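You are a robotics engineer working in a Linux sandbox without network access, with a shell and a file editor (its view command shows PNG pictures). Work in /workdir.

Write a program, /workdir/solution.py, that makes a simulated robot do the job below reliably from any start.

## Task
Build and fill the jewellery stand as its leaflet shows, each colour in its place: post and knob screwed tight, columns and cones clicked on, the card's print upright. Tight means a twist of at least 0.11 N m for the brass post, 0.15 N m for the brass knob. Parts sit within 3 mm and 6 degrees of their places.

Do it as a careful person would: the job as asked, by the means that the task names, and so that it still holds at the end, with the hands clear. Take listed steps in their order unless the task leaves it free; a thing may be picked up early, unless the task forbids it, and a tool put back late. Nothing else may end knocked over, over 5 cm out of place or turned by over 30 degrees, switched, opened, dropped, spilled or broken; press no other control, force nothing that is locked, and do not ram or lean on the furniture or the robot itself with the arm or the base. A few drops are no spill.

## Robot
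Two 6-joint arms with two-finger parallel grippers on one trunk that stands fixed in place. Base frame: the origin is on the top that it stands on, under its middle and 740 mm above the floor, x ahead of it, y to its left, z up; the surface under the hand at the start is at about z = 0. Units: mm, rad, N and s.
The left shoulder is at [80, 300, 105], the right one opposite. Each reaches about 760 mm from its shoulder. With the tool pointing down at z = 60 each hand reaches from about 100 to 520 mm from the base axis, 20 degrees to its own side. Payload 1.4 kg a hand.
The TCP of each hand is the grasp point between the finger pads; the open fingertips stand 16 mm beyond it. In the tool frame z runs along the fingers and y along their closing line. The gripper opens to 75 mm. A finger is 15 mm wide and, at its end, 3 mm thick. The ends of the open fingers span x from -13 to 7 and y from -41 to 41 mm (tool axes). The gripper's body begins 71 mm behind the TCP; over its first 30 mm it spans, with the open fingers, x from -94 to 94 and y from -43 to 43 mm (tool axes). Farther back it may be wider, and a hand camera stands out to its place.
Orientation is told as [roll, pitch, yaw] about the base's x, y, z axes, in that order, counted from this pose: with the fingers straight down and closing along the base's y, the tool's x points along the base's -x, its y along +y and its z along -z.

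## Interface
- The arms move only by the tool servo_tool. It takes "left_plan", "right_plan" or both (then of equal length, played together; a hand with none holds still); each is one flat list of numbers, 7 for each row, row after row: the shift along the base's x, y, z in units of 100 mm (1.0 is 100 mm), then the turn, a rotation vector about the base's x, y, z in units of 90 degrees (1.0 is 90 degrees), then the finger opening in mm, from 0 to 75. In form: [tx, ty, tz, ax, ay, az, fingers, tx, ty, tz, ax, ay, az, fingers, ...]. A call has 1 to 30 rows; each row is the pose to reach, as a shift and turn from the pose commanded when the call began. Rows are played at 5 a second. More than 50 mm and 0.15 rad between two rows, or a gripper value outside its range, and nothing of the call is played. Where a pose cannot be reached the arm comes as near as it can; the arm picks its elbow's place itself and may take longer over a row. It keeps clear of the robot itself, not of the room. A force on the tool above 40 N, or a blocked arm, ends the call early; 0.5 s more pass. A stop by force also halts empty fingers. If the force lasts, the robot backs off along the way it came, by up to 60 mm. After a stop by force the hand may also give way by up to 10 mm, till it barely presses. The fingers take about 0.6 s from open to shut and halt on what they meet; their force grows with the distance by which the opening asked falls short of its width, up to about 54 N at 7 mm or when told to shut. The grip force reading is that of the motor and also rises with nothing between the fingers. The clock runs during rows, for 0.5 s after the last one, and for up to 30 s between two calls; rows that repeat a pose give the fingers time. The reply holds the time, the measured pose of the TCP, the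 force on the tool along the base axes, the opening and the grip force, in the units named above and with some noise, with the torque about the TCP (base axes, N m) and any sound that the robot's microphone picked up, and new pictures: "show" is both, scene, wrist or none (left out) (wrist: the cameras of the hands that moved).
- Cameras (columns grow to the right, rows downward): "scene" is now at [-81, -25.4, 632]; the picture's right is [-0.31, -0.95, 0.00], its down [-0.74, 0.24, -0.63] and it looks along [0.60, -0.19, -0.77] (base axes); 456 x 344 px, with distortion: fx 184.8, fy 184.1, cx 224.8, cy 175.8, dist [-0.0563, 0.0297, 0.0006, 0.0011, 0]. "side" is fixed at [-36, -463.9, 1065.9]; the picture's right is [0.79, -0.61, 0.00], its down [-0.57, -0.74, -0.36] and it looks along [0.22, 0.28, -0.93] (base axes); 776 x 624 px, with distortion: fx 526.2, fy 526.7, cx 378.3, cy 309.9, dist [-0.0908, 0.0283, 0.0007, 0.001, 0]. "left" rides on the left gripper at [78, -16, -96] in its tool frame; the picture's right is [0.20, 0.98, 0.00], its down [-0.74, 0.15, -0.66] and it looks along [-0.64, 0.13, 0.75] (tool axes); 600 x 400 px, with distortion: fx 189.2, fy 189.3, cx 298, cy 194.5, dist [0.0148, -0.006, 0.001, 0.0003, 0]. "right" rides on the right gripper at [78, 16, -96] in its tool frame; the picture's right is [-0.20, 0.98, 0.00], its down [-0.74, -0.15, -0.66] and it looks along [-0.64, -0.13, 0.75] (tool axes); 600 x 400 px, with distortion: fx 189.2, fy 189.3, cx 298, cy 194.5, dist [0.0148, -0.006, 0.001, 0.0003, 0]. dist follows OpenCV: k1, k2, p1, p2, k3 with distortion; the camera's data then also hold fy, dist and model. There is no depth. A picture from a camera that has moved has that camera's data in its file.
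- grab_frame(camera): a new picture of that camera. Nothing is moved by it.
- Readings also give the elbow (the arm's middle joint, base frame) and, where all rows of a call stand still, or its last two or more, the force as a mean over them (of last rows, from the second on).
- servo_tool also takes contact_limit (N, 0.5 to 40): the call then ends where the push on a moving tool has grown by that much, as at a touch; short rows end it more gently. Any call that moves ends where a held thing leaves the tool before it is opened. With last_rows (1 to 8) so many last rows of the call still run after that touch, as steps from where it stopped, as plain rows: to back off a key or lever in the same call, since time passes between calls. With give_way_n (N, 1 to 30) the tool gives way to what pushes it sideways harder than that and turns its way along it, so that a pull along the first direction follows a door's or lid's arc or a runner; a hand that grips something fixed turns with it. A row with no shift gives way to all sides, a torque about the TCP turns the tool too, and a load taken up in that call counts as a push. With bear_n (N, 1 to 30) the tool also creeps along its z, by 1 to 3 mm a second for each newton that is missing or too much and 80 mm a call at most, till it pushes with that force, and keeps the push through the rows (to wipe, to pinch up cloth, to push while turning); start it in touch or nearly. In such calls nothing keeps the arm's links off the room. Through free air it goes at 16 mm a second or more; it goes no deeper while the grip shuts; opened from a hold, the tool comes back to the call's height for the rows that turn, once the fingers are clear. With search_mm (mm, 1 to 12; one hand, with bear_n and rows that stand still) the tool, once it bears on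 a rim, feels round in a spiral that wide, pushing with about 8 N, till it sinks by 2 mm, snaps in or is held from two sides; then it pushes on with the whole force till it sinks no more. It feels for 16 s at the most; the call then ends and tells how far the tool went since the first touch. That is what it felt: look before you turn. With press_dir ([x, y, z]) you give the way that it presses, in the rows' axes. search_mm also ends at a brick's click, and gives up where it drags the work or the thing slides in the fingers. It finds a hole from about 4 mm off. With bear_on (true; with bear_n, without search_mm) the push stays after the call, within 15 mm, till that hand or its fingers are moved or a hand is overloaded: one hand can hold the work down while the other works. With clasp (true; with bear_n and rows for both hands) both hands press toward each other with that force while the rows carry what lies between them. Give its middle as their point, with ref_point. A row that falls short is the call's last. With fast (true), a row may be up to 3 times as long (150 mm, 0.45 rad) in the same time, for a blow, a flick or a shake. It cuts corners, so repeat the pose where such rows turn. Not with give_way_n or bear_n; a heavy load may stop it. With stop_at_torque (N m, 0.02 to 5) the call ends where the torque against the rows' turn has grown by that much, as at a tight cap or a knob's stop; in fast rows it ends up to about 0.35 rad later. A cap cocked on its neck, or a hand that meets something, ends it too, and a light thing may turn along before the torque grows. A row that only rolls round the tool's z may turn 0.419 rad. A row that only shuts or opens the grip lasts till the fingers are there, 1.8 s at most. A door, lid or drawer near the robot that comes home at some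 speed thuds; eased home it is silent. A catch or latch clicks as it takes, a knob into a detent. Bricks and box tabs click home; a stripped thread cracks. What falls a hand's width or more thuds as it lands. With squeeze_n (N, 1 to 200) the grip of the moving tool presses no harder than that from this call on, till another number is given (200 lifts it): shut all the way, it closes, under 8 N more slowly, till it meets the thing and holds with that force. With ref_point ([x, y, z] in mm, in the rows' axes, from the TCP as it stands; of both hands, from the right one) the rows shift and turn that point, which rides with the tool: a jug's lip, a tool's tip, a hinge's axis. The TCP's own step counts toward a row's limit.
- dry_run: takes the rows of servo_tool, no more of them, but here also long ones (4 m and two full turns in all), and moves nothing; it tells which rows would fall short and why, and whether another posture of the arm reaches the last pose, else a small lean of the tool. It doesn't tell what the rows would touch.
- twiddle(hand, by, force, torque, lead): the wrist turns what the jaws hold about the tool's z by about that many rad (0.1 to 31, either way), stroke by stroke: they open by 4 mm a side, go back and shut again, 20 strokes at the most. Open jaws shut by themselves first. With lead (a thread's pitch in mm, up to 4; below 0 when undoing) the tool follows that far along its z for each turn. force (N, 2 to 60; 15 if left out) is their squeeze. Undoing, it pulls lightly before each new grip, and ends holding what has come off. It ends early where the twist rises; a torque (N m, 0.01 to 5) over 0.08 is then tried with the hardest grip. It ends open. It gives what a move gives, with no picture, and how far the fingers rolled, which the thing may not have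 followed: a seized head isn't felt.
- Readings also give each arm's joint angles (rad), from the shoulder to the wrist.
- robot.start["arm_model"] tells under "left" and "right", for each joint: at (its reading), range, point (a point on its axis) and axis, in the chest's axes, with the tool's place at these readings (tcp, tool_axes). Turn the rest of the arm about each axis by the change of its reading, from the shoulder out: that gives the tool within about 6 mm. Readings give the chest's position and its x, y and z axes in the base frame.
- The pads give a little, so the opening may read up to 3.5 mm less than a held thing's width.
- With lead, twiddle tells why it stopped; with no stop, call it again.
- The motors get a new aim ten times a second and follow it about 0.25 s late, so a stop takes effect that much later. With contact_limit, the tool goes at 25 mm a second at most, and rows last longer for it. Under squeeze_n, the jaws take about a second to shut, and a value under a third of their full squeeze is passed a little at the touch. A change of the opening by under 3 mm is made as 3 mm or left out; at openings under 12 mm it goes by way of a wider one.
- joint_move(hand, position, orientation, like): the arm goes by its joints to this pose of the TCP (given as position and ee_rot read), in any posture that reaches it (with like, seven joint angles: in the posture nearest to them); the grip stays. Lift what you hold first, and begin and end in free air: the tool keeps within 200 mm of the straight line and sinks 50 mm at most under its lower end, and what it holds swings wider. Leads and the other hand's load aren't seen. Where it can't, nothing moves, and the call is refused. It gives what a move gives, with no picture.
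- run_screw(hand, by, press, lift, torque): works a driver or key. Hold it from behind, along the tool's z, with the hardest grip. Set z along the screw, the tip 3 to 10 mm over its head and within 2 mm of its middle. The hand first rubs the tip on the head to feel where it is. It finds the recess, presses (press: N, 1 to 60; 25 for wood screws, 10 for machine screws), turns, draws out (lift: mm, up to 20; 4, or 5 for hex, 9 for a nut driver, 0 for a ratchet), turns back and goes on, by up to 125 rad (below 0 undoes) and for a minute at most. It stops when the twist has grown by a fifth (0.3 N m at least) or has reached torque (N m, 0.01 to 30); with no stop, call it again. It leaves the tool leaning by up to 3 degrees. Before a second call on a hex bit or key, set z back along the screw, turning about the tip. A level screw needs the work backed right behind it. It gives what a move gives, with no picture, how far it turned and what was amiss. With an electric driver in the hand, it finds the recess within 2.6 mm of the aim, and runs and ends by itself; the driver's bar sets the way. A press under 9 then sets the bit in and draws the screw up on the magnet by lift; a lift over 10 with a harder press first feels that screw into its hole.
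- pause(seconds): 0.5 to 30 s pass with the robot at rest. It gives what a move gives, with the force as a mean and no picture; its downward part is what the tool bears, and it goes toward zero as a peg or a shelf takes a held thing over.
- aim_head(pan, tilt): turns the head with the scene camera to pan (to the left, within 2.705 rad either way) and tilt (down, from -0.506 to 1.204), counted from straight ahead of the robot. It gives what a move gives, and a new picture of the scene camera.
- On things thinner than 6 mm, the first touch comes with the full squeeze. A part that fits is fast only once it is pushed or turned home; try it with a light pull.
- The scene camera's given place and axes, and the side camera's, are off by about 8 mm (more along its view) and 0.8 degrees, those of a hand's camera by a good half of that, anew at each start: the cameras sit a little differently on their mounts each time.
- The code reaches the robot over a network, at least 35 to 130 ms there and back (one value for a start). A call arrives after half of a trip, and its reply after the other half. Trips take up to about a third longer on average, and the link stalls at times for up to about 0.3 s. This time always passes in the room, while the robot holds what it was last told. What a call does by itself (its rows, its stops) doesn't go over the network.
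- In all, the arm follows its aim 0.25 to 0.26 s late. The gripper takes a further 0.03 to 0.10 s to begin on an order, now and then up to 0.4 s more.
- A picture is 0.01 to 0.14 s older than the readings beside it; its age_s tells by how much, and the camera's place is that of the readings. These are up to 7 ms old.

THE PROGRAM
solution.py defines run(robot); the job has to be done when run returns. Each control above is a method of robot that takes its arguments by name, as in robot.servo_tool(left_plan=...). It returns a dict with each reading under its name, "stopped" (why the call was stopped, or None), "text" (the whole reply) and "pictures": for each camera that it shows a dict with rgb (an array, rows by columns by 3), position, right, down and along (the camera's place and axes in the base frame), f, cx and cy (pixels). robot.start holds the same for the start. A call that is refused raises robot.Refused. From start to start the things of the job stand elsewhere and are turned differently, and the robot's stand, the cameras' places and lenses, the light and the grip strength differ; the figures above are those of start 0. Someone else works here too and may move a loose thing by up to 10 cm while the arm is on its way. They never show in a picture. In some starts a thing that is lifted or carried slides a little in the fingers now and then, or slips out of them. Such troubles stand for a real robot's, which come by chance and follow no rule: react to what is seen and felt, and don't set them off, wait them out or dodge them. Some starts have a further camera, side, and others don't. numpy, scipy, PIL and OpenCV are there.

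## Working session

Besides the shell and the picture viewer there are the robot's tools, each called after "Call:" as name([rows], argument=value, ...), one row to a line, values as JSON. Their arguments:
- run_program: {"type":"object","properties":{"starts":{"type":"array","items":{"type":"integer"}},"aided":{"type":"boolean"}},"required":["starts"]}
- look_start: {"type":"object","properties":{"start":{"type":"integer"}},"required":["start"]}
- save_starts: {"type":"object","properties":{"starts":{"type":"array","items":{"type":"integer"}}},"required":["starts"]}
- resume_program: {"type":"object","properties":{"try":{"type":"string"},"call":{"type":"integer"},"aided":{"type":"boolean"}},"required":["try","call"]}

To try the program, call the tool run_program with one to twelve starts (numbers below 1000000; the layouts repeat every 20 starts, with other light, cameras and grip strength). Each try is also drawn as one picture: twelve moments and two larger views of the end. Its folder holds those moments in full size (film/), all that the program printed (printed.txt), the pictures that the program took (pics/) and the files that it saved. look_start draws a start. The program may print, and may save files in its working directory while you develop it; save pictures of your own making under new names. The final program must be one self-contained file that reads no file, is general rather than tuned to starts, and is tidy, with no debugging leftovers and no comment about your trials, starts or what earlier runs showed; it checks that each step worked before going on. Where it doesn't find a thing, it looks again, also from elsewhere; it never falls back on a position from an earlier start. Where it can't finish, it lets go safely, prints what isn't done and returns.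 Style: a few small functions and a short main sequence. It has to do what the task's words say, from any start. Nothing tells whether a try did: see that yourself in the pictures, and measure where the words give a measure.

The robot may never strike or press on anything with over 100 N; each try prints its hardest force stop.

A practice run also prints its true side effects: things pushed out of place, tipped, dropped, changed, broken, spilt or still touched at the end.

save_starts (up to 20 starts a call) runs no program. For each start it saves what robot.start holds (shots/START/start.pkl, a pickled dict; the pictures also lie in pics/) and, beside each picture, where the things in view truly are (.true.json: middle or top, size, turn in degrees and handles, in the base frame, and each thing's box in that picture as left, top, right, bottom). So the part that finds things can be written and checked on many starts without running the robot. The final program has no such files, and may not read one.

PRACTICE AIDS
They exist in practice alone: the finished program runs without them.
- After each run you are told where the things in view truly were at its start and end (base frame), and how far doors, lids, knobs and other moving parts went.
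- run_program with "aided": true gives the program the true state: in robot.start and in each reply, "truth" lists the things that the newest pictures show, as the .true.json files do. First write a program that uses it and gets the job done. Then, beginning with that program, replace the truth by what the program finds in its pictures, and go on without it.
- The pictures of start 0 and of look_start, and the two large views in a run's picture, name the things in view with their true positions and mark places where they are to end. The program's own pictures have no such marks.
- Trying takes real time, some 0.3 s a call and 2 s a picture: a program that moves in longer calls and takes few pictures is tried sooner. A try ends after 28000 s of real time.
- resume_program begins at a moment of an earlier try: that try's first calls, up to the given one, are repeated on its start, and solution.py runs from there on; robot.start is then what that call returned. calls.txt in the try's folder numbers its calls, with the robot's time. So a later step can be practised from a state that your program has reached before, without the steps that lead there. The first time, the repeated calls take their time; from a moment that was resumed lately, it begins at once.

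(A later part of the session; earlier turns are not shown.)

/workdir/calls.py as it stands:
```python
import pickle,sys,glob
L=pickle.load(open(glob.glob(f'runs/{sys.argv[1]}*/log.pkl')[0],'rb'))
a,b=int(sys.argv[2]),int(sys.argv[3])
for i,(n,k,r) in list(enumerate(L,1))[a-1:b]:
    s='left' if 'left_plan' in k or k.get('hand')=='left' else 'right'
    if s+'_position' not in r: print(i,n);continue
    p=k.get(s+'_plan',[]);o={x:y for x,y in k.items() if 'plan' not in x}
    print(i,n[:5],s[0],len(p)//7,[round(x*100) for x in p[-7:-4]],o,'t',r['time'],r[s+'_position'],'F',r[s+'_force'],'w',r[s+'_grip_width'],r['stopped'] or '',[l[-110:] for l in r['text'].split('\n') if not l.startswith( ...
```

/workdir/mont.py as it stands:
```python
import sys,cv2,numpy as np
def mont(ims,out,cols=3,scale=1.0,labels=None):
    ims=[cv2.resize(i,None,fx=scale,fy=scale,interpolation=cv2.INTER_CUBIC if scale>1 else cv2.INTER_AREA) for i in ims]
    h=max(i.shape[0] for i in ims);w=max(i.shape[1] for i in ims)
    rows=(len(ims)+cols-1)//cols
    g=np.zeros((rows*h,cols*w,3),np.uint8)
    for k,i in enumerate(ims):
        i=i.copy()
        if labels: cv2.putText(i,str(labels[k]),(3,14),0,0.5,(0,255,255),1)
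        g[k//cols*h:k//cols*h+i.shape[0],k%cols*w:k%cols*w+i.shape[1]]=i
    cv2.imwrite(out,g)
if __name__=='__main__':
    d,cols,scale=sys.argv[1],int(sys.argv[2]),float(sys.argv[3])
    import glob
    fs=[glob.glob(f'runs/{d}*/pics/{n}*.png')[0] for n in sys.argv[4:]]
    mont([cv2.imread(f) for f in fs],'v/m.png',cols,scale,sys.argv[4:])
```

Call:
run_program(starts=[0,1,2,3,4,5], aided=true)

```text
start 0: the program ran to its end; ended at 305 s after 89 calls; force stops 0; side effects: none; picture: runs/010_start0/film.png
truly, at the start (base frame, mm): marble base middle [284.0, -228.0, 19.0], turned -83.0 degrees; red bangle middle [440.0, -31.0, 8.0], turned -179.0 degrees; yellow bangle middle [246.0, -14.0, 8.0], turned 174.0 degrees; green bangle middle [348.0, 115.0, 8.0], turned -167.0 degrees; blue bangle middle [155.0, 117.0, 8.0], turned 171.0 degrees; white bangle middle [536.0, 25.0, 8.0], turned 177.0 degrees; purple bangle middle [351.0, 21.0, 8.0], turned 177.0 degrees; gold ring middle [272.0, 124.0, 5.0], turned 162.0 degrees; pink ring middle [446.0, 106.0, 5.0], turned 150.0 degrees; teal ring middle [152.0, 208.0, 5.0], turned -168.0 degrees; trinket dish middle [305.0, -525.0, 8.0], turned -170.0 degrees; price card middle [164.0, -647.0, 31.0], turned -117.0 degrees; bangle column middle [446.0, -439.0, 41.0], turned -54.0 degrees; bangle column middle [391.0, -604.0, 41.0], turned -88.0 degrees; ring cone middle [155.0, -427.0, 22.0], turned -103.0 degrees; ring cone middle [311.0, -429.0, 22.0], turned -114.0 degrees
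truly, at the end (base frame, mm): marble base middle [285.0, -228.0, 19.0], turned -83.0 degrees; red bangle middle [440.0, -31.0, 8.0], turned -179.0 degrees; yellow bangle middle [246.0, -14.0, 8.0], turned 174.0 degrees; green bangle middle [348.0, 115.0, 8.0], turned -167.0 degrees; blue bangle middle [155.0, 117.0, 8.0], turned 171.0 degrees; white bangle middle [536.0, 25.0, 8.0], turned 177.0 degrees; purple bangle middle [351.0, 21.0, 8.0], turned 177.0 degrees; gold ring middle [272.0, 124.0, 5.0], turned 162.0 degrees; pink ring middle [446.0, 106.0, 5.0], turned 150.0 degrees; teal ring middle [152.0, 208.0, 5.0], turned -168.0 degrees; trinket dish middle [305.0, -525.0, 8.0], turned -170.0 degrees; price card middle [163.0, -647.0, 31.0], turned -117.0 degrees; bangle column middle [446.0, -439.0, 41.0], turned -54.0 degrees; bangle column middle [391.0, -604.0, 41.0], turned -88.0 degrees; ring cone middle [155.0, -427.0, 22.0], turned -103.0 degrees; ring cone middle [311.0, -429.0, 22.0], turned -114.0 degrees
1 F[2.0, 1.7, 8.5] M[-0.02, 0.11, 0.04] w20.5 f54 | None | 
  settled 2 [0.1 0.1 0.2] [ -0.9  -0.3 -11.5   3.   -2.2  -1.6]
  peck (0, 3) from [-2.4  2.8] to [-1.3  2.9] depth -1.6 t57 F[3.0, 2.0, 4.5] M[0.01, 0.09, 0.06] w20.5 f54 | None | 
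  settled 4 [ 0.6 -0.3  0.8] [ 0.8 -9.7 -3.6  0.6 -1.  -1.4]
  peck (0, 2) from [-2.9  1.3] to [-1.5  2. ] depth 1.8 t64 F[3.2, -0.1, 1.8] M[-0.05, 0.07, -0.04] w20.5 f54 | None | 
  settled 1 [0.2 0.7 0.4] [-2.3 -6.7 -3.1 -4.6 -0.7 -1.4]
  peck (-3, 0) from [-5.6  0.4] to [-7.3  0.8] depth -1.5 t68 F[3.2, 2.1, 9.6] M[-0.09, 0.1, 0.01] w20.5 f54 | None | 
  settled 1 [ 0.  -0.6  0.3] [-2.  -2.9 -8.2  1.4  0.6 -2. ]
  peck (-2, 0) from [-4.1 -0.8] to [-2.   0.3] depth 4.6 t72 F[1.0, -0.5, 2.1] M[-0.01, 0.08, 0.04] w20.5 f54 | None | 
  settled 4 [-1.  -1.5 -0.7] [-4.6 -7.4 -0.  -5.9  0.4 -3.9]
  peck (0, -3) from [-0.8 -4.4] to [ 0.4 -3.6] depth -1.5 t81 F[3.4, -0.4, 10.4] M[-0.02, 0.13, 0.02] w20.5 f54 | None | 
  settled 4 [ 0.9 -0.3  1.2] [ 0.  -8.7 -7.8 -1.4  1.   0.4]
  peck (0, -2) from [-3.2 -2.8] to [-1.9  0.6] depth 5.1 t89 F[0.9, -0.6, 0.8] M[-0.02, 0.04, 0.01] w20.5 f53 | None | 
  settled 4 [ 0.  -0.2  1.2] [ 0.6 -7.  -6.7 -3.2  0.8  0.4]
  peck (0, 0) from [-2.4 -0.5] to [-1.6  1. ] depth 4.2 t96 F[4.2, -0.2, 0.3] M[-0.03, 0.05, -0.02] w20.5 f54 | None | 
  push 3 [2.1 0.2 5.2] t98 F[1.4, 1.1, 1.6] M[-0.01, 0.06, -0.03] w20.5 f54 | None | 
  push 6 [ 0.5 -0.2  4.2] t99 F[-1.0, 0.6, 1.8] M[-0.02, -0.06, -0.01] w20.5 f54 | None | 
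  base [170  40  50  52   0   0   0   0] [161  10  42  47   0   0   0   0] [ 0.4 -0.3  0.5  0.2 -1.4 -0.8] True
  inhand [118] [80] [ 0.   0.   0.2  3.2 -7.2 -0.4] foot [-0.6 -0.2  0.4]
CALL 67
  locate post [176] [127] [-0.1 -0.2 -0.  -0.8  1.4 -0. ]
  stands [ 0. 41. 22.] [-3.7 -8.3]
  locate post [158] [140] [-0.7 -0.8  0.2 -1.5 -7.  -0. ]
  settled 4 [0.6 0.4 2.4] [-3.1 -3.  -2.6  3.5 -0.6  0.8]
twiddle [   -0.9    -2.3   -12.8    -0.2    39.3 -1874.6] t190 F[3.2, 1.4, 1.9] M[0.0, 0.03, 0.05] w74.9 f0 | None | fingers rolled: 7.173 strokes: 5
twiddle [  -1.    -2.2   -6.5    0.6   33.6 -332.1] t220 F[1.8, 1.4, -1.0] M[-0.1, 0.03, 0.05] w19.4 f14 | the arm has no room for the strokes | fingers rolled: 0.052 strokes: 3 stopped: the arm has no room for the strokes
twiddle [  2.8   2.6  -0.5  29.   -4.8 142.3] t300 F[2.9, 1.0, 0.6] M[0.04, 0.03, 0.04] w74.9 f0 | None | fingers rolled: 5.358 strokes: 4
  locate post [0] [0] [0. 0. 0. 0. 0. 0.]
  stands [ 0.7 39.9 22.3] [ -4.1 -15.2]

start 1: the program ran to its end; ended at 153 s after 45 calls; force stops 0; side effects: none; picture: runs/010_start1/film.png
truly, at the start (base frame, mm): marble base middle [306.0, -234.0, 19.0], turned -99.0 degrees; red bangle middle [435.0, 6.0, 8.0], turned 177.0 degrees; yellow bangle middle [249.0, 8.0, 8.0], turned -176.0 degrees; green bangle middle [351.0, 113.0, 8.0], turned -170.0 degrees; blue bangle middle [251.0, 119.0, 8.0], turned 172.0 degrees; white bangle middle [454.0, 155.0, 8.0], turned -179.0 degrees; purple bangle middle [345.0, 7.0, 8.0], turned -179.0 degrees; gold ring middle [270.0, 233.0, 5.0], turned 166.0 degrees; pink ring middle [491.0, 81.0, 5.0], turned -177.0 degrees; teal ring middle [127.0, 72.0, 5.0], turned -167.0 degrees; trinket dish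 middle [352.0, -512.0, 8.0], turned -158.0 degrees; price card middle [364.0, -662.0, 31.0], turned -85.0 degrees; bangle column middle [447.0, -445.0, 41.0], turned -105.0 degrees; bangle column middle [473.0, -536.0, 41.0], turned -85.0 degrees; ring cone middle [166.0, -424.0, 22.0], turned -104.0 degrees; ring cone middle [297.0, -431.0, 22.0], turned -101.0 degrees
truly, at the end (base frame, mm): marble base middle [306.0, -234.0, 19.0], turned -100.0 degrees; red bangle middle [435.0, 6.0, 8.0], turned 177.0 degrees; yellow bangle middle [249.0, 8.0, 8.0], turned -176.0 degrees; green bangle middle [351.0, 113.0, 8.0], turned -170.0 degrees; blue bangle middle [251.0, 119.0, 8.0], turned 172.0 degrees; white bangle middle [454.0, 155.0, 8.0], turned -179.0 degrees; purple bangle middle [345.0, 7.0, 8.0], turned -179.0 degrees; gold ring middle [270.0, 233.0, 5.0], turned 166.0 degrees; pink ring middle [491.0, 81.0, 5.0], turned -177.0 degrees; teal ring middle [127.0, 72.0, 5.0], turned -167.0 degrees; trinket dish middle [352.0, -512.0, 8.0], turned -158.0 degrees; price card middle [365.0, -662.0, 31.0], turned -85.0 degrees; bangle column middle [447.0, -445.0, 41.0], turned -105.0 degrees; bangle column middle [473.0, -536.0, 41.0], turned -85.0 degrees; ring cone middle [166.0, -424.0, 22.0], turned -104.0 degrees; ring cone middle [297.0, -431.0, 22.0], turned -101.0 degrees
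-0.3]
pick post yaw -0.79 lean 0.50 cost 0.2
  locate post [101 156 106] [99 95 96] [ -7.2  -2.7   2.3 -10.1  -0.7  -4.4]
  locate post [104 162 140] [104  99 137] [-0.4 -0.7  0.7 -3.2 -5.5  1.1]
  settled 4 [1.6 1.5 0.5] [-1.   0.8 -9.4  3.4 -0.2  0.2]
  down [ 0.4 -0.5 -2. ]
  shut t34 F[3.7, -1.8, -0.1] M[0.01, 0.04, 0.0] w20.7 f53 | None | 
  locate post [54] [42] [-0.9 -0.6  0.   0.6 -0.9  0.1]
  held [41.6 -1.  77.6]
  up t36 F[-5.6, 5.6, -3.8] M[-0.05, -0.01, -0.07] w20.7 f53 | None | 
  inhand [128] [105] [-1.6 -0.1 -1.7 -2.7 40.2  1.6] foot [ 1.5  0.2 -3.4]
put post yaw 0.26 cost 0.0
  base [150   0  54  52   0   0   0  11] [143   0  47  45   0   0   0   6] [ 0.3  1.1  1.1  1.7 -4.   0.2] True
  inhand [131] [87] [  0.2  -0.1   2.    3.5 -14.7  -2.1] foot [-0.9 -0.4  2.7]
  base [149   0  54  52   0   0   0  11] [141   0  50  48   0   0   0   6] [-0.9 -0.8  0.  -1.5  0.2 -3.9] True
  inhand [132] [84] [-0.9  0.   0.9 -0.4  7.6  0.2] foot [-0.3  0.1  0.5]
  settled 0 [-0.1  0.3  1.3] [-5.3 -1.5 -4.9 -6.8 -5.1 -0.5]
  peck (0, 0) from [-7.3  0.4] to [-3.9  0.3] depth 6.9 t45 F[0.0, 1.2, 4.3] M[-0.08, -0.07, 0.03] w20.7 f53 | None | 
  push 3 [3.8 1.  3.5] t47 F[-0.2, 0.9, 1.5] M[-0.03, -0.15, -0.04] w20.7 f53 | None | 
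  push 6 [3.2 1.2 3.3] t48 F[3.8, 1.9, 3.7] M[-0.1, -0.01, -0.05] w20.7 f53 | None | 
  base [153   0  54  56   0   0   0   0] [146   0  46  53   0   0   0   0] [-0.2 -0.4  0.6  1.1 -0.5 -4.1] True
  inhand [136] [82] [ 0.  -0.1 -0.3  2.7 41.6 -1.5] foot [ 3.2 -0.4 -2.1]
CALL 25
  locate post [192] [133] [ -0.5   0.5  -0.1   1.4 -14.1   0. ]
  stands [-0.4 40.3 21.3] [-6.7 16.4]
  locate post [162] [118] [  0.2   0.6  -1.3   8.4 -19.1  -0. ]
  settled 3 [-0.8 -0.2  0. ] [-1.2 -3.9 -0.8 -4.3 -2.8 -2.1]
twiddle [    0.4    -1.7    -1.3     8.1     0.6 -1809.3] t94 F[2.6, 0.9, 1.3] M[-0.09, -0.2, 0.09] w21.4 f14 | the arm has no room for the strokes | fingers rolled: 2.129 strokes: 5 stopped: the arm has no room for the strokes
twiddle [  -1.3   -2.5   -8.     7.2   17.5 -444.9] t120 F[4.2, 1.0, 1.1] M[-0.04, 0.1, 0.06] w20.0 f15 | the arm has no room for the strokes | fingers rolled: 0.052 strokes: 3 stopped: the arm has no room for the strokes
twiddle [ -1.2  -2.4  -5.8   9.1  11.4 -15.6] t148 F[3.2, 1.6, 1.5] M[-0.03, 0.01, 0.05] w19.3 f12 | the arm has no room for the strokes | fingers rolled: 0.052 strokes: 3 stopped: the arm has no room for the strokes
  locate post [0] [0] [0. 0. 0. 0. 0. 0.]
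  stands [-0.4 40.7 20.7] [ 4.8 -1.5]

start 2: the program ran to its end; ended at 190 s after 119 calls; force stops 0; side effects: none; picture: runs/010_start2/film.png
truly, at the start (base frame, mm): marble base middle [328.0, -236.0, 19.0], turned -73.0 degrees; red bangle middle [496.0, 6.0, 8.0], turned 174.0 degrees; yellow bangle middle [207.0, 5.0, 8.0], turned -163.0 degrees; green bangle middle [359.0, 114.0, 8.0], turned -180.0 degrees; blue bangle middle [212.0, 112.0, 8.0], turned 175.0 degrees; white bangle middle [463.0, 116.0, 8.0], turned -159.0 degrees; purple bangle middle [318.0, 5.0, 8.0], turned -166.0 degrees; gold ring middle [297.0, 196.0, 5.0], turned -169.0 degrees; pink ring middle [390.0, 234.0, 5.0], turned -171.0 degrees; teal ring middle [210.0, 230.0, 5.0], turned 180.0 degrees; trinket dish middle [349.0, -510.0, 8.0], turned -162.0 degrees; price card middle [182.0, -661.0, 31.0], turned -53.0 degrees; bangle column middle [438.0, -447.0, 41.0], turned -86.0 degrees; bangle column middle [446.0, -546.0, 41.0], turned -116.0 degrees; ring cone middle [218.0, -448.0, 22.0], turned -101.0 degrees; ring cone middle [305.0, -435.0, 22.0], turned -90.0 degrees
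truly, at the end (base frame, mm): marble base middle [328.0, -236.0, 19.0], turned -73.0 degrees; red bangle middle [496.0, 6.0, 8.0], turned 174.0 degrees; yellow bangle middle [333.0, -129.0, 26.0], turned -116.0 degrees; green bangle middle [359.0, 114.0, 8.0], turned -180.0 degrees; blue bangle middle [212.0, 112.0, 8.0], turned 175.0 degrees; white bangle middle [463.0, 116.0, 8.0], turned -159.0 degrees; purple bangle middle [334.0, -134.0, 42.0], turned -105.0 degrees; gold ring middle [297.0, 196.0, 5.0], turned -169.0 degrees; pink ring middle [390.0, 234.0, 5.0], turned -171.0 degrees; teal ring middle [210.0, 230.0, 5.0], turned 180.0 degrees; trinket dish middle [349.0, -510.0, 8.0], turned -162.0 degrees; price card middle [182.0, -661.0, 31.0], turned -53.0 degrees; bangle column middle [332.0, -131.0, 59.0], turned -42.0 degrees; bangle column middle [446.0, -546.0, 41.0], turned -116.0 degrees; ring cone middle [218.0, -448.0, 22.0], turned -101.0 degrees; ring cone middle [305.0, -435.0, 22.0], turned -90.0 degrees
.05 lean 0.00 cost 0.0
  locate yellow bangle [320] [250] [ 7.4  3.9  1.7  3.5 -4.  -0.1]
  locate yellow bangle [323] [234] [ 0.7 -0.4  0.1  2.5 -2.8 -0. ]
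  settled 3 [ 0.3 -0.2 -1.2] [-3.3 -7.6 -6.2 -1.9  0.5 -1.4]
  down [2.4 2.5 3.8]
  shut t143 F[-1.3, -1.5, 2.7] M[-0.02, -0.1, 0.02] w68.4 f59 | None | 
  locate yellow bangle [255] [166] [ 1.3 -0.8 -0.  -0.2 -2.2 -0.2]
  held [ 3.8 -0.2 20.5]
  up t145 F[-0.4, 0.4, -1.7] M[-0.02, -0.05, 0.06] w68.4 f60 | None | 
  inhand [267] [210] [  1.5  -0.5   0.1 -16.1 -57.6  -1.5] foot [ 0.3 -0.2  0.2]
put yellow bangle yaw 1.83 cost 0.6
  base [107   0   0   0  29  29   0  13 136] [ 98   0   0   0  23  29   0   9 133] [ 0.5  0.1 -0.1  0.7 -2.   0.3] True
  inhand [263] [204] [ 0.2  0.1 -0.5  2.7 21.2  0.2] foot [ 0.7  0.  -0.6]
  base [100   0   0   0  29  29   0   0 140] [ 87   0   0   0  24  26   0   0 139] [-0.6  0.2  0.1  1.   0.3 -1.5] True
  inhand [263] [213] [ 0.1  0.  -0.1  0.4 -1.7  0.1] foot [ 0.1  0.  -0.1]
  settled 4 [-1.   1.7 -0.4] [ 0.4 -4.2 -6.9  1.3 -2.1 -1.4]
  down [0.4 2.2 3.5] t158 F[-1.0, 0.3, 2.3] M[0.02, 0.05, 0.0] w68.1 f58 | None | 
  locate yellow bangle [164] [131] [ 0.2 -0.4 -7.9 31.5 -2.3  0.1]
  stands [-101.3   36.8   13.1] [ 32.6 -19.7]
pick purple bangle yaw 0.79 lean 0.00 cost 0.0
  locate purple bangle [331] [250] [ 6.4  3.5  1.3  4.7 -2.2  0.8]
  locate purple bangle [325] [250] [ 1.8 -1.   0.1  4.1 -2.7  0. ]
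  settled 2 [ 0.3  0.2 -0.5] [-0.1 -2.  -3.8 -0.9 -1.8  3.2]
  down [-0.2  3.3  2.6]
  shut t174 F[2.1, 0.9, 4.5] M[-0.01, 0.01, 0.05] w67.5 f60 | None | 
  locate purple bangle [251] [158] [-2.   0.8  0.2  2.  -2.5 -0.1]
  held [ 3.4 -0.5 19.7]
  up t176 F[0.6, 0.2, -3.0] M[0.01, -0.06, 0.04] w67.5 f60 | None | 
  inhand [261] [192] [  0.9  -0.    0.3  -4.7 -40.   -0.2] foot [0.1 0.1 0.4]
put purple bangle yaw 1.83 cost 0.6
  base [103   0   0   0  29  29   0   3 126 191] [90  0  0  0 22 27  0  3 85 96] [ 0.1 -0.1 -0.   1.  -0.8  0.5] True
  inhand [288] [172] [ -2.2  -0.5   3.8  -2.1 -37.8  -1.2] foot [-3.  -0.5  3.9]
  base [110   0   0   0  29  29   0  26 111 175] [98  0  0  0 22 29  0 20 77 90] [-0.2  0.8  0.7  0.8 -0.6  2.3] True
  inhand [288] [148] [ -0.4  -0.5   1.2  -3.7 -17.1  -0.9] foot [-0.8 -0.4  1.2]
  settled 1 [0.5 0.2 1.2] [ 0.   3.3 -5.6 -0.5  4.3  1.1]
  down [0.7 1.  0.4] t184 F[-0.7, 0.4, 1.8] M[-0.01, 0.06, -0.09] w67.5 f60 | None | 
  locate purple bangle [202] [108] [ 0.6 -1.  -3.6 -4.   1.1 -0. ]
  stands [-100.2   36.5   29.9] [ 0.8 -2. ]

start 3: the program ran to its end; ended at 180 s after 110 calls; force stops 0; side effects: none; picture: runs/010_start3/film.png
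truly, at the start (base frame, mm): marble base middle [329.0, -227.0, 19.0], turned -88.0 degrees; red bangle middle [444.0, 10.0, 8.0], turned 178.0 degrees; yellow bangle middle [166.0, -68.0, 8.0], turned 145.0 degrees; green bangle middle [356.0, 108.0, 8.0], turned -172.0 degrees; blue bangle middle [130.0, 104.0, 8.0], turned 153.0 degrees; white bangle middle [561.0, 68.0, 8.0], turned -172.0 degrees; purple bangle middle [325.0, 5.0, 8.0], turned 150.0 degrees; gold ring middle [315.0, 181.0, 5.0], turned -161.0 degrees; pink ring middle [353.0, 226.0, 5.0], turned -177.0 degrees; teal ring middle [232.0, 75.0, 5.0], turned 175.0 degrees; trinket dish middle [363.0, -514.0, 8.0], turned -180.0 degrees; price card middle [342.0, -629.0, 31.0], turned -107.0 degrees; bangle column middle [456.0, -467.0, 41.0], turned -92.0 degrees; bangle column middle [534.0, -518.0, 41.0], turned -55.0 degrees; ring cone middle [202.0, -375.0, 22.0], turned -76.0 degrees; ring cone middle [321.0, -412.0, 22.0], turned -93.0 degrees
truly, at the end (base frame, mm): marble base middle [329.0, -227.0, 19.0], turned -88.0 degrees; red bangle middle [444.0, 10.0, 8.0], turned 178.0 degrees; yellow bangle middle [359.0, -127.0, 26.0], turned -169.0 degrees; green bangle middle [356.0, 108.0, 8.0], turned -172.0 degrees; blue bangle middle [130.0, 104.0, 8.0], turned 153.0 degrees; white bangle middle [561.0, 68.0, 8.0], turned -172.0 degrees; purple bangle middle [361.0, -130.0, 42.0], turned -148.0 degrees; gold ring middle [315.0, 181.0, 5.0], turned -161.0 degrees; pink ring middle [353.0, 226.0, 5.0], turned -177.0 degrees; teal ring middle [232.0, 75.0, 5.0], turned 175.0 degrees; trinket dish middle [363.0, -514.0, 8.0], turned -180.0 degrees; price card middle [342.0, -629.0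, 31.0], turned -107.0 degrees; bangle column middle [361.0, -126.0, 59.0], turned -32.0 degrees; bangle column middle [534.0, -518.0, 41.0], turned -55.0 degrees; ring cone middle [202.0, -375.0, 22.0], turned -76.0 degrees; ring cone middle [321.0, -412.0, 22.0], turned -93.0 degrees

  locate yellow bangle [327] [245] [ 3.9  1.3  1.3  3.1 -3.6  0. ]
  locate yellow bangle [312] [236] [-0.4 -0.1 -0.2  2.2 -3.8 -0.1]
  settled 2 [ 0.5 -0.1 -0.1] [-3.1  1.5 -4.9  3.4 -3.2 -1.8]
  down [-0.9  0.4  0.4]
  shut t134 F[-0.8, -2.2, 4.4] M[0.07, -0.03, -0.03] w68.0 f58 | None | 
  locate yellow bangle [237] [163] [-0.7 -0.4  0.3  3.  -1.4  0.1]
  held [ 0.6 -0.4 17.3]
  up t136 F[-0.3, 0.3, -2.7] M[0.02, -0.1, -0.05] w68.0 f58 | None | 
  inhand [249] [204] [  1.4  -0.2  -0.  -14.  -47.1  -0.8] foot [0.6 0.  0. ]
put yellow bangle yaw 1.83 cost 0.7
  base [107   0   0   0  29  29  16   4 151] [ 95   0   0   0  27  27  13   4 150] [-0.2  0.4  0.3  1.6 -0.3 -1.5] True
  inhand [249] [164] [ 0.2 -0.  -0.3  5.  -2.2  0.3] foot [ 0.2 -0.1 -0.3]
  base [104   0   0   0  29  29  16   3 151] [ 98   0   0   0  27  26  13   3 151] [ 0.1  0.4  0.2  1.2 -1.5  0.3] True
  inhand [248] [163] [-0.1  0.   0.   2.3  4.4  0.2] foot [0. 0. 0.]
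  settled 1 [0.5 0.3 0.7] [ 1.1  1.4 -2.6  0.1  6.4  1.7]
  down [-1.9  1.   1.4] t144 F[0.5, -0.1, 3.6] M[0.06, 0.03, -0.04] w68.0 f58 | None | 
  locate yellow bangle [205] [169] [  1.8  -1.7  -2.7  36.4 -20.2   0. ]
  stands [-99.4  34.5  16.8] [ 30.5 -20.2]
pick purple bangle yaw 0.79 lean 0.00 cost 0.0
  locate purple bangle [325] [240] [ 4.2 -1.2  0.6  3.7 -3.3  0.1]
  locate purple bangle [319] [237] [ 0.9 -0.6 -0.1  4.3 -2.8  0.1]
  settled 4 [0.4 1.  1. ] [-1.1  3.2  0.4 -0.5 -2.3 -1.2]
  down [ 0.2 -0.  -0.7]
  shut t163 F[1.1, 0.9, 4.5] M[0.05, 0.03, 0.05] w67.7 f58 | None | 
  locate purple bangle [235] [144] [ 0.3 -0.8 -0.1  2.1 -1.1  0.1]
  held [ 0.6 -0.4 16.4]
  up t165 F[0.5, -0.5, -1.6] M[0.05, -0.02, -0.03] w67.7 f57 | None | 
  inhand [244] [161] [  0.7  -0.    0.4  -4.2 -41.   -0.1] foot [0.  0.  0.4]
put purple bangle yaw 1.83 cost 0.7
  base [107   0   0   0  29  29  17   5 128 192] [ 96   0   0   0  28  29  13   4  73 137] [-0.5  0.3 -0.2  1.3  0.4 -4.8] True
  inhand [260] [146] [ -2.2  -0.3   3.4   0.6 -31.3  -0.1] foot [-2.7 -0.3  3.4]
  base [108   0   0   0  29  29  29  24 121 193] [ 99   0   0   0  27  27  24  14  71 113] [-0.  -0.  -0.1  0.2 -1.3 -1.3] True
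  inhand [262] [117] [ -0.6  -0.5   1.3  13.3 -15.3   1.4] foot [-1.  -0.7  1.3]
  settled 2 [ 0.4 -0.   1. ] [-1.6 -0.9 -3.3  1.8  3.4  1.6]
  down [-0.5  1.5  2.2] t174 F[0.4, 0.9, 2.2] M[-0.08, 0.02, -0.03] w67.7 f58 | None | 
  locate purple bangle [198] [115] [-0.8  0.6 -6.5 -2.6 -2.2 -0. ]
  stands [-101.    34.9   29.8] [-1.3  1. ]

start 4: the program crashed; ended at 21 s after 8 calls; force stops 0; side effects: none; picture: runs/010_start4/film.png
truly, at the start (base frame, mm): marble base middle [330.0, -241.0, 19.0], turned -80.0 degrees; red bangle middle [486.0, 3.0, 8.0], turned -159.0 degrees; yellow bangle middle [179.0, -26.0, 8.0], turned 177.0 degrees; green bangle middle [350.0, 104.0, 8.0], turned -176.0 degrees; blue bangle middle [252.0, 96.0, 8.0], turned 179.0 degrees; white bangle middle [459.0, 130.0, 8.0], turned 163.0 degrees; purple bangle middle [356.0, -15.0, 8.0], turned 174.0 degrees; gold ring middle [388.0, 233.0, 5.0], turned 164.0 degrees; pink ring middle [328.0, 220.0, 5.0], turned -176.0 degrees; teal ring middle [169.0, 173.0, 5.0], turned -145.0 degrees; trinket dish middle [315.0, -521.0, 8.0], turned 159.0 degrees; price card middle [281.0, -639.0, 31.0], turned -110.0 degrees; bangle column middle [450.0, -445.0, 41.0], turned -90.0 degrees; bangle column middle [431.0, -581.0, 41.0], turned -67.0 degrees; ring cone middle [134.0, -326.0, 22.0], turned -74.0 degrees; ring cone middle [282.0, -435.0, 22.0], turned -91.0 degrees
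truly, at the end (base frame, mm): marble base middle [330.0, -241.0, 19.0], turned -80.0 degrees; red bangle middle [486.0, 3.0, 8.0], turned -159.0 degrees; yellow bangle middle [179.0, -26.0, 8.0], turned 177.0 degrees; green bangle middle [350.0, 104.0, 8.0], turned -176.0 degrees; blue bangle middle [252.0, 96.0, 8.0], turned 179.0 degrees; white bangle middle [459.0, 130.0, 8.0], turned 163.0 degrees; purple bangle middle [356.0, -15.0, 8.0], turned 174.0 degrees; gold ring middle [388.0, 233.0, 5.0], turned 164.0 degrees; pink ring middle [328.0, 220.0, 5.0], turned -176.0 degrees; teal ring middle [169.0, 173.0, 5.0], turned -145.0 degrees; trinket dish middle [315.0, -521.0, 8.0], turned 159.0 degrees; price card middle [281.0, -639.0, 31.0], turned -110.0 degrees; bangle column middle [450.0, -445.0, 41.0], turned -90.0 degrees; bangle column middle [431.0, -581.0, 41.0], turned -67.0 degrees; ring cone middle [134.0, -326.0, 22.0], turned -74.0 degrees; ring cone middle [282.0, -435.0, 22.0], turned -91.0 degrees
Traceback (most recent call last):
  File "solution.py", line 1042, in run
    robot,c,a=setup(robot);n=int(os.getcwd().split('start')[1])
              ~~~~~^^^^^^^
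  File "solution.py", line 1023, in setup
    c.loose.append(k.at(max(fs,key=lambda f:f.matched.sum()).pose));say('knob',c.loose[-1].pose[0])
                        ~~~^^^^^^^^^^^^^^^^^^^^^^^^^^^^^^^^^
ValueError: max() iterable argument is empty

start 5: the program ran to its end; ended at 184 s after 121 calls; force stops 0; side effects: none; picture: runs/010_start5/film.png
truly, at the start (base frame, mm): marble base middle [311.0, -228.0, 19.0], turned -74.0 degrees; red bangle middle [464.0, 9.0, 8.0], turned -178.0 degrees; yellow bangle middle [106.0, -114.0, 8.0], turned 160.0 degrees; green bangle middle [347.0, 111.0, 8.0], turned 175.0 degrees; blue bangle middle [221.0, 7.0, 8.0], turned -145.0 degrees; white bangle middle [466.0, 122.0, 8.0], turned 174.0 degrees; purple bangle middle [346.0, 6.0, 8.0], turned -165.0 degrees; gold ring middle [283.0, 198.0, 5.0], turned 154.0 degrees; pink ring middle [244.0, 138.0, 5.0], turned -151.0 degrees; teal ring middle [179.0, 117.0, 5.0], turned 175.0 degrees; trinket dish middle [355.0, -535.0, 8.0], turned 141.0 degrees; price card middle [262.0, -669.0, 31.0], turned -96.0 degrees; bangle column middle [477.0, -446.0, 41.0], turned -114.0 degrees; bangle column middle [513.0, -529.0, 41.0], turned -69.0 degrees; ring cone middle [191.0, -436.0, 22.0], turned -60.0 degrees; ring cone middle [274.0, -440.0, 22.0], turned -87.0 degrees
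truly, at the end (base frame, mm): marble base middle [311.0, -228.0, 19.0], turned -74.0 degrees; red bangle middle [464.0, 9.0, 8.0], turned -178.0 degrees; yellow bangle middle [106.0, -114.0, 8.0], turned 160.0 degrees; green bangle middle [347.0, 111.0, 8.0], turned 175.0 degrees; blue bangle middle [221.0, 7.0, 8.0], turned -145.0 degrees; white bangle middle [466.0, 122.0, 8.0], turned 174.0 degrees; purple bangle middle [346.0, 6.0, 8.0], turned -165.0 degrees; gold ring middle [283.0, 198.0, 5.0], turned 154.0 degrees; pink ring middle [244.0, 138.0, 5.0], turned -151.0 degrees; teal ring middle [179.0, 117.0, 5.0], turned 175.0 degrees; trinket dish middle [355.0, -535.0, 8.0], turned 141.0 degrees; price card middle [283.0, -333.0, 41.0], turned -75.0 degrees; bangle column middle [477.0, -446.0, 41.0], turned -114.0 degrees; bangle column middle [513.0, -529.0, 41.0], turned -69.0 degrees; ring cone middle [191.0, -436.0, 22.0], turned -60.0 degrees; ring cone middle [191.0, -387.0, 22.0], turned -87.0 degrees
10 cost 0.2
  locate card [116 207 100] [43 49  2] [-13.1  -5.4   0.5   0.6  -5.1   2. ]
  locate card [135 232 104] [44 41  2] [ 0.1 -0.2  0.4 -0.7 -2.7 -4.8]
  settled 2 [-0.3  0.6  0.3] [ 1.5 -7.6 -2.3 -5.1 -1.4 -1.5]
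  down [ 0.7 -1.2  1.2]
  shut t132 F[-1.2, 0.3, 1.7] M[0.03, -0.01, 0.01] w2.1 f53 | None | 
  locate card [63] [37] [ 1.  -0.8  0.   0.3  0.5  1.8]
  held [ 5.1 -1.2 42.5]
  up t134 F[1.0, 2.3, -2.3] M[-0.06, -0.05, 0.04] w2.1 f53 | None | 
  inhand [67] [12] [  1.2  -1.1  -1.1 -10.2  13.4 -14.2] foot [ 1.8 -0.8 -1.1]
put card yaw -1.31 cost 0.5
  base [128  72   0  52   0   0   0   0   0] [113  25   0  45   0   0   0   0   0] [-1.5 -1.1 -1.6 -8.5  2.8 -0.5] True
  inhand [66] [62] [  0.5   1.5   1.4   0.3 -11.3  10.6] foot [0.  1.5 1.4]
  base [125  76   0  52   0   0   0   0   0] [111  27   0  45   0   0   0   0   0] [-1.  -0.6 -1.3 -5.7  3.2 -1.2] True
  inhand [65] [63] [-0.2  0.2  0.2  2.5 -1.5 -5.8] foot [-0.2  0.   0.2]
  settled 2 [0.3 0.6 0.5] [ 0.5  1.9 -0.6 -3.7  1.1 -2.5]
  peck (0, 4) from [-1.2  4.3] to [0.1 4.2] depth 3.2 t144 F[0.5, 0.5, 6.0] M[0.13, 0.1, -0.02] w2.1 f53 | None | 
  settled 1 [ 0.2 -0.7 -0. ] [ 1.5 -2.2 -1.1 -0.6  2.1 -1.5]
  peck (0, 3) from [-2.4  2.8] to [0.2 2.7] depth 2.8 t149 F[0.0, -0.9, 5.6] M[0.15, 0.07, -0.04] w2.1 f53 | None | 
  settled 4 [ 0.3 -0.4  1. ] [-0.4 -1.  -0.2 -1.2  0.4 -2.2]
  peck (0, 2) from [-2.2  2. ] to [1.3 0.4] depth 5.9 t156 F[0.7, 0.3, 2.6] M[-0.04, 0.06, 0.02] w2.1 f52 | None | 
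  settled 1 [-0.   0.4  0.6] [-0.1 -3.1  1.2 -1.6  0.4 -2.9]
  peck (0, -3) from [-1.4 -3.1] to [-0.6 -5. ] depth 2.7 t161 F[-0.1, 0.1, 5.7] M[0.09, 0.12, -0.01] w2.1 f53 | None | 
  settled 3 [-0.2 -0.5 -0.3] [ 0.4 -1.5 -1.2 -2.4  0.3  0.1]
  peck (0, -2) from [-2.  -2.5] to [ 0.4 -1.1] depth 6.0 t168 F[-0.4, -0.9, 2.3] M[-0.02, 0.04, 0.05] w2.1 f53 | None | 
  settled 0 [0.6 0.1 0.8] [-0.5  0.9 -0.9 -1.6 -0.2  1.9]
  peck (5, 0) from [3.1 0.4] to [ 4.3 -1. ] depth 6.6 t171 F[-0.2, 1.6, 2.9] M[0.07, 0.09, 0.01] w2.1 f53 | None | 
  settled 0 [ 0.3 -0.1 -1. ] [ 1.3 -1.  -2.3  1.4  2.5  3.9]
  peck (-5, 0) from [-6.6  0.1] to [-5.5 -0.3] depth 5.8 t174 F[-0.6, 0.0, 1.5] M[0.07, 0.06, 0.02] w2.1 f53 | None | 
  settled 1 [-0.2  0.1 -0.1] [ 2.6 -0.8 -1.2 -0.1  2.3  4.6]
  peck (0, 0) from [-1.5 -0.3] to [-0.3 -1.2] depth 5.2 t179 F[-0.3, 0.1, 2.3] M[-0.05, 0.04, 0.01] w2.1 f54 | None | 
[-0.1  0.3  0.1]
  locate card [18] [7] [-3.1 -0.2 -0.1  0.5 -6.2 -2.3]
  stands [ 94.6 -58.2  18. ] [  1.8 -11.8]
```

```bash
cd /workdir; for n in 0 2 3 5; do echo == $n; grep -E 'peck|push|pick|stands|down|REFUS|SHORT' runs/010_start$n/printed.txt | head -24 | sed -e 's/ M\[[^]]*\]//; s/| None |//' | cut -c1-170; done
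```

```text
== 0
pick post yaw -1.05 lean 0.20 cost 0.0
  down [-0.9 -0.6 -0.7]
  peck (4, 0) from [1.5 0.4] to [3.4 0.7] depth -1.7 t44 F[2.8, 0.7, 5.5] w20.5 f54  
  peck (3, 0) from [ 0.8 -0.1] to [-0.9 -0.4] depth 4.1 t48 F[-0.1, 0.3, 1.1] w20.5 f54  
  peck (2, 0) from [-0.9 -0.5] to [ 1.  -0.8] depth -1.5 t51 F[2.0, 1.7, 8.5] w20.5 f54  
  peck (0, 3) from [-2.4  2.8] to [-1.3  2.9] depth -1.6 t57 F[3.0, 2.0, 4.5] w20.5 f54  
  peck (0, 2) from [-2.9  1.3] to [-1.5  2. ] depth 1.8 t64 F[3.2, -0.1, 1.8] w20.5 f54  
  peck (-3, 0) from [-5.6  0.4] to [-7.3  0.8] depth -1.5 t68 F[3.2, 2.1, 9.6] w20.5 f54  
  peck (-2, 0) from [-4.1 -0.8] to [-2.   0.3] depth 4.6 t72 F[1.0, -0.5, 2.1] w20.5 f54  
  peck (0, -3) from [-0.8 -4.4] to [ 0.4 -3.6] depth -1.5 t81 F[3.4, -0.4, 10.4] w20.5 f54  
  peck (0, -2) from [-3.2 -2.8] to [-1.9  0.6] depth 5.1 t89 F[0.9, -0.6, 0.8] w20.5 f53  
  peck (0, 0) from [-2.4 -0.5] to [-1.6  1. ] depth 4.2 t96 F[4.2, -0.2, 0.3] w20.5 f54  
  push 3 [2.1 0.2 5.2] t98 F[1.4, 1.1, 1.6] w20.5 f54  
  push 6 [ 0.5 -0.2  4.2] t99 F[-1.0, 0.6, 1.8] w20.5 f54  
  stands [ 0. 41. 22.] [-3.7 -8.3]
  stands [ 0.7 39.9 22.3] [ -4.1 -15.2]
== 2
pick column yaw -0.26 lean 0.20 cost 0.0
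  down [-0.8 -0.8  0.2]
  peck (6, 0) from [1.4 0.2] to [ 6.3 -0.8] depth -1.1 t44 F[2.3, 2.1, 8.0] w48.6 f60  
  peck (5, 0) from [0.8 0.3] to [ 0.4 -0.4] depth 4.9 t49 F[0.2, 0.2, 1.7] w48.6 f60  
  peck (4, 0) from [ 1.5 -0.9] to [5.8 0.4] depth -1.1 t58 F[2.2, -0.1, 8.9] w48.6 f60  
  peck (3, 0) from [0.  1.2] to [ 5.4 -0.7] depth -1.5 t66 F[1.4, 1.2, 8.4] w48.6 f60  
  peck (2, 0) from [-2.9 -1.5] to [1.  1.5] depth 6.3 t75 F[0.4, 0.3, 0.4] w48.6 f60  
  peck (0, 3) from [-3.7  3. ] to [0.4 1.7] depth 5.8 t82 F[0.9, -0.5, 1.7] w48.6 f60  
  peck (0, 2) from [-4.7  2.7] to [0.5 1.8] depth 6.0 t87 F[-0.3, -0.5, 1.0] w48.6 f60  
  peck (-3, 0) from [-6.7 -0.1] to [-0.   0.6] depth 4.8 t90 F[-0.9, -0.7, 1.4] w48.6 f60  
  peck (-2, 0) from [-6.1  0.5] to [ 0.  -0.3] depth 4.3 t97 F[-0.1, -0.1, 2.1] w48.6 f60  
  peck (0, -3) from [-4.1 -3.6] to [-1.9 -3.2] depth -0.9 t102 F[2.6, 0.8, 9.3] w48.6 f60  
  peck (0, -2) from [-1.1 -0.1] to [ 0.3 -0.3] depth 5.4 t110 F[-0.5, 0.5, 1.5] w48.6 f60  
  peck (0, 0) from [-3.7  0.1] to [ 0.2 -0.9] depth 5.2 t115 F[-1.0, 0.5, 0.6] w48.6 f61  
  push 4 [-0.3 -0.2  2.2] t118 F[1.3, 0.6, 4.6] w48.6 f60  
  push 8 [-0.3 -0.3  1.9] t120 F[-0.5, 0.6, 5.8] w48.6 f60  
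  push 12 [-0.4 -0.4  1.3] t122 F[-1.3, 0.0, 10.6] w48.6 f60  
  push 16 [-0.8 -0.   0.9] t123 F[0.6, 0.5, 14.9] w48.6 f60  
  push 20 [-1.   0.1  0.7] t125 F[0.3, 0.0, 17.3] w48.6 f60  
  push 25 [-2.3 -0.  -0.7] t126 F[1.0, 0.0, 22.3] w48.6 f60  heard: snap
  push 30 [-4.1 -1.9 -4.1] t128 F[-0.3, 0.2, 26.5] w48.6 f60  
  stands [-99.9  34.8  19.5] [ 0.  -8.4]
pick yellow bangle yaw 1.05 lean 0.00 cost 0.0
  down [2.4 2.5 3.8]
== 3
pick column yaw -0.52 lean 0.20 cost 0.0
  down [-0.6  0.7  0. ]
  peck (6, 0) from [ 1.5 -0.3] to [0.  1.1] depth 4.4 t45 F[0.7, 0.4, 1.1] w48.6 f58  
  peck (5, 0) from [0.4 0.6] to [0.7 0.2] depth 2.2 t50 F[0.0, 0.6, 1.4] w48.6 f57  
  peck (4, 0) from [ 0.6 -0.8] to [5.5 0.8] depth -1.2 t59 F[3.1, 0.1, 8.6] w48.6 f58  
  peck (3, 0) from [-1.5 -0.5] to [-0.2  0.6] depth 7.2 t64 F[1.5, 0.5, 1.2] w48.6 f58  
  peck (2, 0) from [-3.3 -0.1] to [0.  0.4] depth 2.5 t72 F[1.5, -0.5, 1.8] w48.6 f58  
  peck (0, 3) from [-3.6  2.9] to [0.1 1.9] depth 3.8 t80 F[1.2, -1.0, 2.1] w48.6 f58  
  peck (0, 2) from [-4.9  2.9] to [-0.   0.4] depth 3.5 t88 F[-0.1, 0.5, 1.2] w48.6 f58  
  peck (-3, 0) from [-7.2 -0.4] to [-0.4  1.6] depth 4.4 t92 F[-0.2, -0.6, 1.9] w48.6 f58  
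  peck (-2, 0) from [-6.9  0.3] to [-0.4  0.2] depth 4.5 t97 F[0.6, 0.3, 0.7] w48.6 f58  
  peck (0, -3) from [-4.5 -2.3] to [-0.2  0.1] depth 3.7 t101 F[0.9, -0.3, 1.9] w48.6 f58  
  peck (0, -2) from [-4.5 -2.2] to [-0.   0.3] depth 2.8 t104 F[-0.6, 0.7, 1.7] w48.6 f58  
  peck (0, 0) from [-4.  -0.3] to [-0.3 -0.6] depth 1.5 t107 F[-0.5, 0.7, 2.2] w48.6 f58  
  push 4 [-0.4  0.5  2.8] t110 F[-0.2, 0.5, 0.0] w48.6 f58  
  push 8 [-0.8  0.1  1.8] t112 F[1.0, 1.6, 6.7] w48.6 f58  
  push 12 [-0.6 -0.4  1.3] t113 F[2.0, 0.7, 10.9] w48.6 f58  
  push 16 [-1.   0.   0.8] t115 F[-0.9, -1.1, 13.4] w48.6 f58  
  push 20 [-1.  -0.4  0.4] t117 F[0.1, -0.7, 16.7] w48.6 f58  
  push 25 [-1.1  0.1 -1. ] t118 F[-1.9, -0.6, 20.5] w48.6 f58  heard: snap
  push 30 [-3.4 -0.3 -3.3] t120 F[0.0, -0.5, 25.4] w48.6 f58  
  stands [-99.9  34.8  19.3] [ 1.3 -2.6]
pick yellow bangle yaw 1.05 lean 0.00 cost 0.0
  down [-0.9  0.4  0.4]
== 5
pick cone yaw -0.52 lean 0.10 cost 0.0
  down [-3.4  0.5  3.6]
  peck (4, 0) from [2.7 0.4] to [3.2 1. ] depth 5.7 t40 F[0.1, -0.8, 1.3] w0.0 f41  
  peck (3, 0) from [2.6 1. ] to [2.5 1.4] depth 4.9 t48 F[0.4, -0.3, 2.4] w0.0 f41  
  peck (2, 0) from [2.7 2.4] to [ 2.5 -1.8] depth 5.6 t57 F[-0.5, 0.0, 1.5] w0.0 f41  
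  peck (0, 3) from [-0.6  3.5] to [-0.6  4.1] depth 6.3 t66 F[0.5, -1.0, 1.1] w0.0 f41  
  peck (0, 2) from [-1.5  2.2] to [1. 1.] depth 6.5 t73 F[0.4, 0.9, 2.0] w0.0 f41  
  peck (-3, 0) from [-3.1  0.8] to [-3.6 -1. ] depth 4.8 t77 F[0.0, -0.2, 2.3] w0.0 f41  
  peck (-2, 0) from [-1.9  0.6] to [-2.6  1.6] depth 5.5 t85 F[1.2, -0.8, 0.9] w0.0 f41  
  peck (0, -3) from [-2.7 -2.6] to [ 0.5 -2.5] depth 4.9 t94 F[-0.1, -0.4, 1.3] w0.0 f41  
  peck (0, -2) from [-0.7 -1.5] to [ 0.6 -2.7] depth 4.9 t97 F[-0.1, 1.3, 2.4] w0.0 f41  
  peck (0, 0) from [-1.   0.1] to [-0.1  0.1] depth 4.5 t104 F[0.3, -1.2, 1.7] w0.0 f41  
  push 4 [-0.8 -1.2 -0.1] t106 F[-0.9, -1.4, 1.2] w0.0 f41  
  push 8 [-0.9 -1.6 -3.7] t108 F[0.2, 0.4, 2.3] w0.0 f41  
  push 12 [-3.6 -3.5 -9.1] t109 F[0.3, 0.0, 2.3] w0.0 f41  
  push 16 [ -6.5  -6.2 -14.1] t110 F[-0.1, -0.6, 1.5] w0.0 f41  
  push 20 [ -6.9  -6.5 -16.3] t112 F[0.3, 0.3, 3.8] w0.0 f41  
  push 25 [ -7.2  -6.4 -16.6] t114 F[0.8, 0.7, 10.5] w0.0 f41  
  push 30 [ -7.1  -6.6 -17. ] t115 F[1.2, 0.2, 14.9] w0.0 f41  
  stands [-106.3  -62.9    0.2] [-13.1  47. ]
pick card yaw -1.68 lean 0.10 cost 0.2
  down [ 0.7 -1.2  1.2]
  peck (0, 4) from [-1.2  4.3] to [0.1 4.2] depth 3.2 t144 F[0.5, 0.5, 6.0] w2.1 f53  
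  peck (0, 3) from [-2.4  2.8] to [0.2 2.7] depth 2.8 t149 F[0.0, -0.9, 5.6] w2.1 f53  
```

```bash
cd /workdir && ls runs/010_start0/pics | grep png | tr '\n' ' '; python3 calls.py 010_start0 66 89 | cut -c1-330
```

```text
000_left.png 000_right.png 000_scene.png 000_side.png 002_right.png 004_right.png 005_right.png 006_right.png 008_right.png 009_right.png 010_right.png 012_right.png 013_right.png 021_right.png 023_right.png 024_right.png 026_right.png 083_right.png 086_right.png 088_right.png 099_right.png 103_right.png 107_right.png 110_right.png 66 servo r 4 [-1, 0, -5] {} t 99.2 [328.8, -222.7, 108.6] F [-1.0, 0.6, 1.8] w 20.5  
67 servo r 2 [3, 0, 9] {'show': 'wrist'} t 100.2 [328.8, -222.6, 109.0] F [1.5, 1.2, 0.8] w 20.5  
68 servo r 2 [0, 0, 0] {} t 101.3 [328.9, -222.0, 108.9] F [1.6, 0.0, -2.3] w 20.5  
69 servo r 4 [0, 0, 0] {} t 102.8 [328.9, -222.1, 108.9] F [1.4, -0.1, 0.3] w 49.8  
70 servo r 4 [-1, 3, 23] {'show': 'wrist'} t 104.2 [329.1, -221.0, 129.0] F [-0.8, -1.5, -3.9] w 49.8  
71 servo r 3 [-1, -4, -1] {'show': 'wrist'} t 105.5 [328.4, -223.2, 134.0] F [-4.0, -0.1, -2.1] w 49.8  
72 servo r 4 [-3, -2, -20] {} t 106.9 [327.1, -222.5, 111.1] F [4.4, 2.5, 0.8] w 49.8  
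73 servo r 2 [2, -5, 7] {} t 107.9 [325.6, -226.1, 111.9] F [-0.2, 0.3, -2.3] w 49.8  
74 servo r 2 [4, 8, -1] {} t 108.9 [327.6, -223.4, 112.3] F [0.2, -0.5, -2.5] w 49.8  
75 servo r 2 [-11, -8, -5] {} t 109.9 [325.5, -225.9, 111.2] F [4.6, 1.9, 1.1] w 49.8  
76 servo r 2 [6, 7, -1] {} t 110.9 [325.4, -222.1, 111.7] F [-3.3, -1.9, -2.3] w 49.8  
77 servo r 2 [1, -3, 0] {} t 111.8 [326.9, -224.2, 114.0] F [-4.3, 0.4, -2.0] w 49.8  
78 twidd r 0 [] {'hand': 'right', 'by': 20, 'lead': 1.0, 'torque': 0.2} t 190.3 [324.4, -225.0, 100.1] F [3.2, 1.4, 1.9] w 74.9  ['fingers rolled: 7.173', 'strokes: 5']
79 joint r 0 [] {'hand': 'right', 'position': [324.4, -225.0, 100.1], 'orientation': [-0.045, 0.018, -1.611], 'like': [0.103, 0.017, 0.0, 1.913, 1.255, 1.546, 1.712]} t 191.1 [324.2, -224.6, 100.0] F [1.0, -0.4, -0.5] w 74.9  
80 grab_frame
81 twidd r 0 [] {'hand': 'right', 'by': 20, 'lead': 1.0, 'torque': 0.2} t 220.0 [322.9, -226.8, 93.2] F [1.8, 1.4, -1.0] w 19.4 the arm has no room for the strokes ['fingers rolled: 0.052', 'strokes: 3', 'stopped: the arm has no room for the strokes']
82 joint r 0 [] {'hand': 'right', 'position': [322.9, -226.8, 93.2], 'orientation': [-0.078, 0.002, -1.941], 'like': [0.105, -0.016, 0.0, 1.97, 1.257, 1.534, 2.044]} t 221.3 [322.9, -226.5, 93.1] F [0.3, -1.0, 0.4] w 19.0  
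83 grab_frame
84 twidd r 0 [] {'hand': 'right', 'by': 20, 'lead': 1.0, 'torque': 0.2} t 300.4 [325.5, -223.5, 92.9] F [2.9, 1.0, 0.6] w 74.9  ['fingers rolled: 5.358', 'strokes: 4']
85 joint r 0 [] {'hand': 'right', 'position': [325.5, -223.5, 92.9], 'orientation': [-0.084, 0.032, -1.796], 'like': [0.094, 0.017, 0.0, 1.944, 1.25, 1.515, 1.888]} t 301.2 [325.4, -223.3, 93.0] F [0.7, -0.1, -0.9] w 74.9  
86 grab_frame
87 servo r 2 [0, -1, 2] {} t 302.3 [325.4, -223.7, 93.0] F [1.1, -0.5, -0.1] w 49.8  
88 servo r 4 [0, 0, 0] {} t 303.6 [325.4, -223.6, 93.0] F [0.0, 0.0, -0.4] w 49.8  
89 servo r 4 [1, -3, 27] {'show': 'wrist'} t 305.0 [324.0, -224.8, 114.1] F [-1.5, 1.1, -2.3] w 49.8  
```

```bash
cd /workdir && python3 mont.py 010_start0 3 0.8 083 086 088 099 103 110
```

```text
(no output)
```

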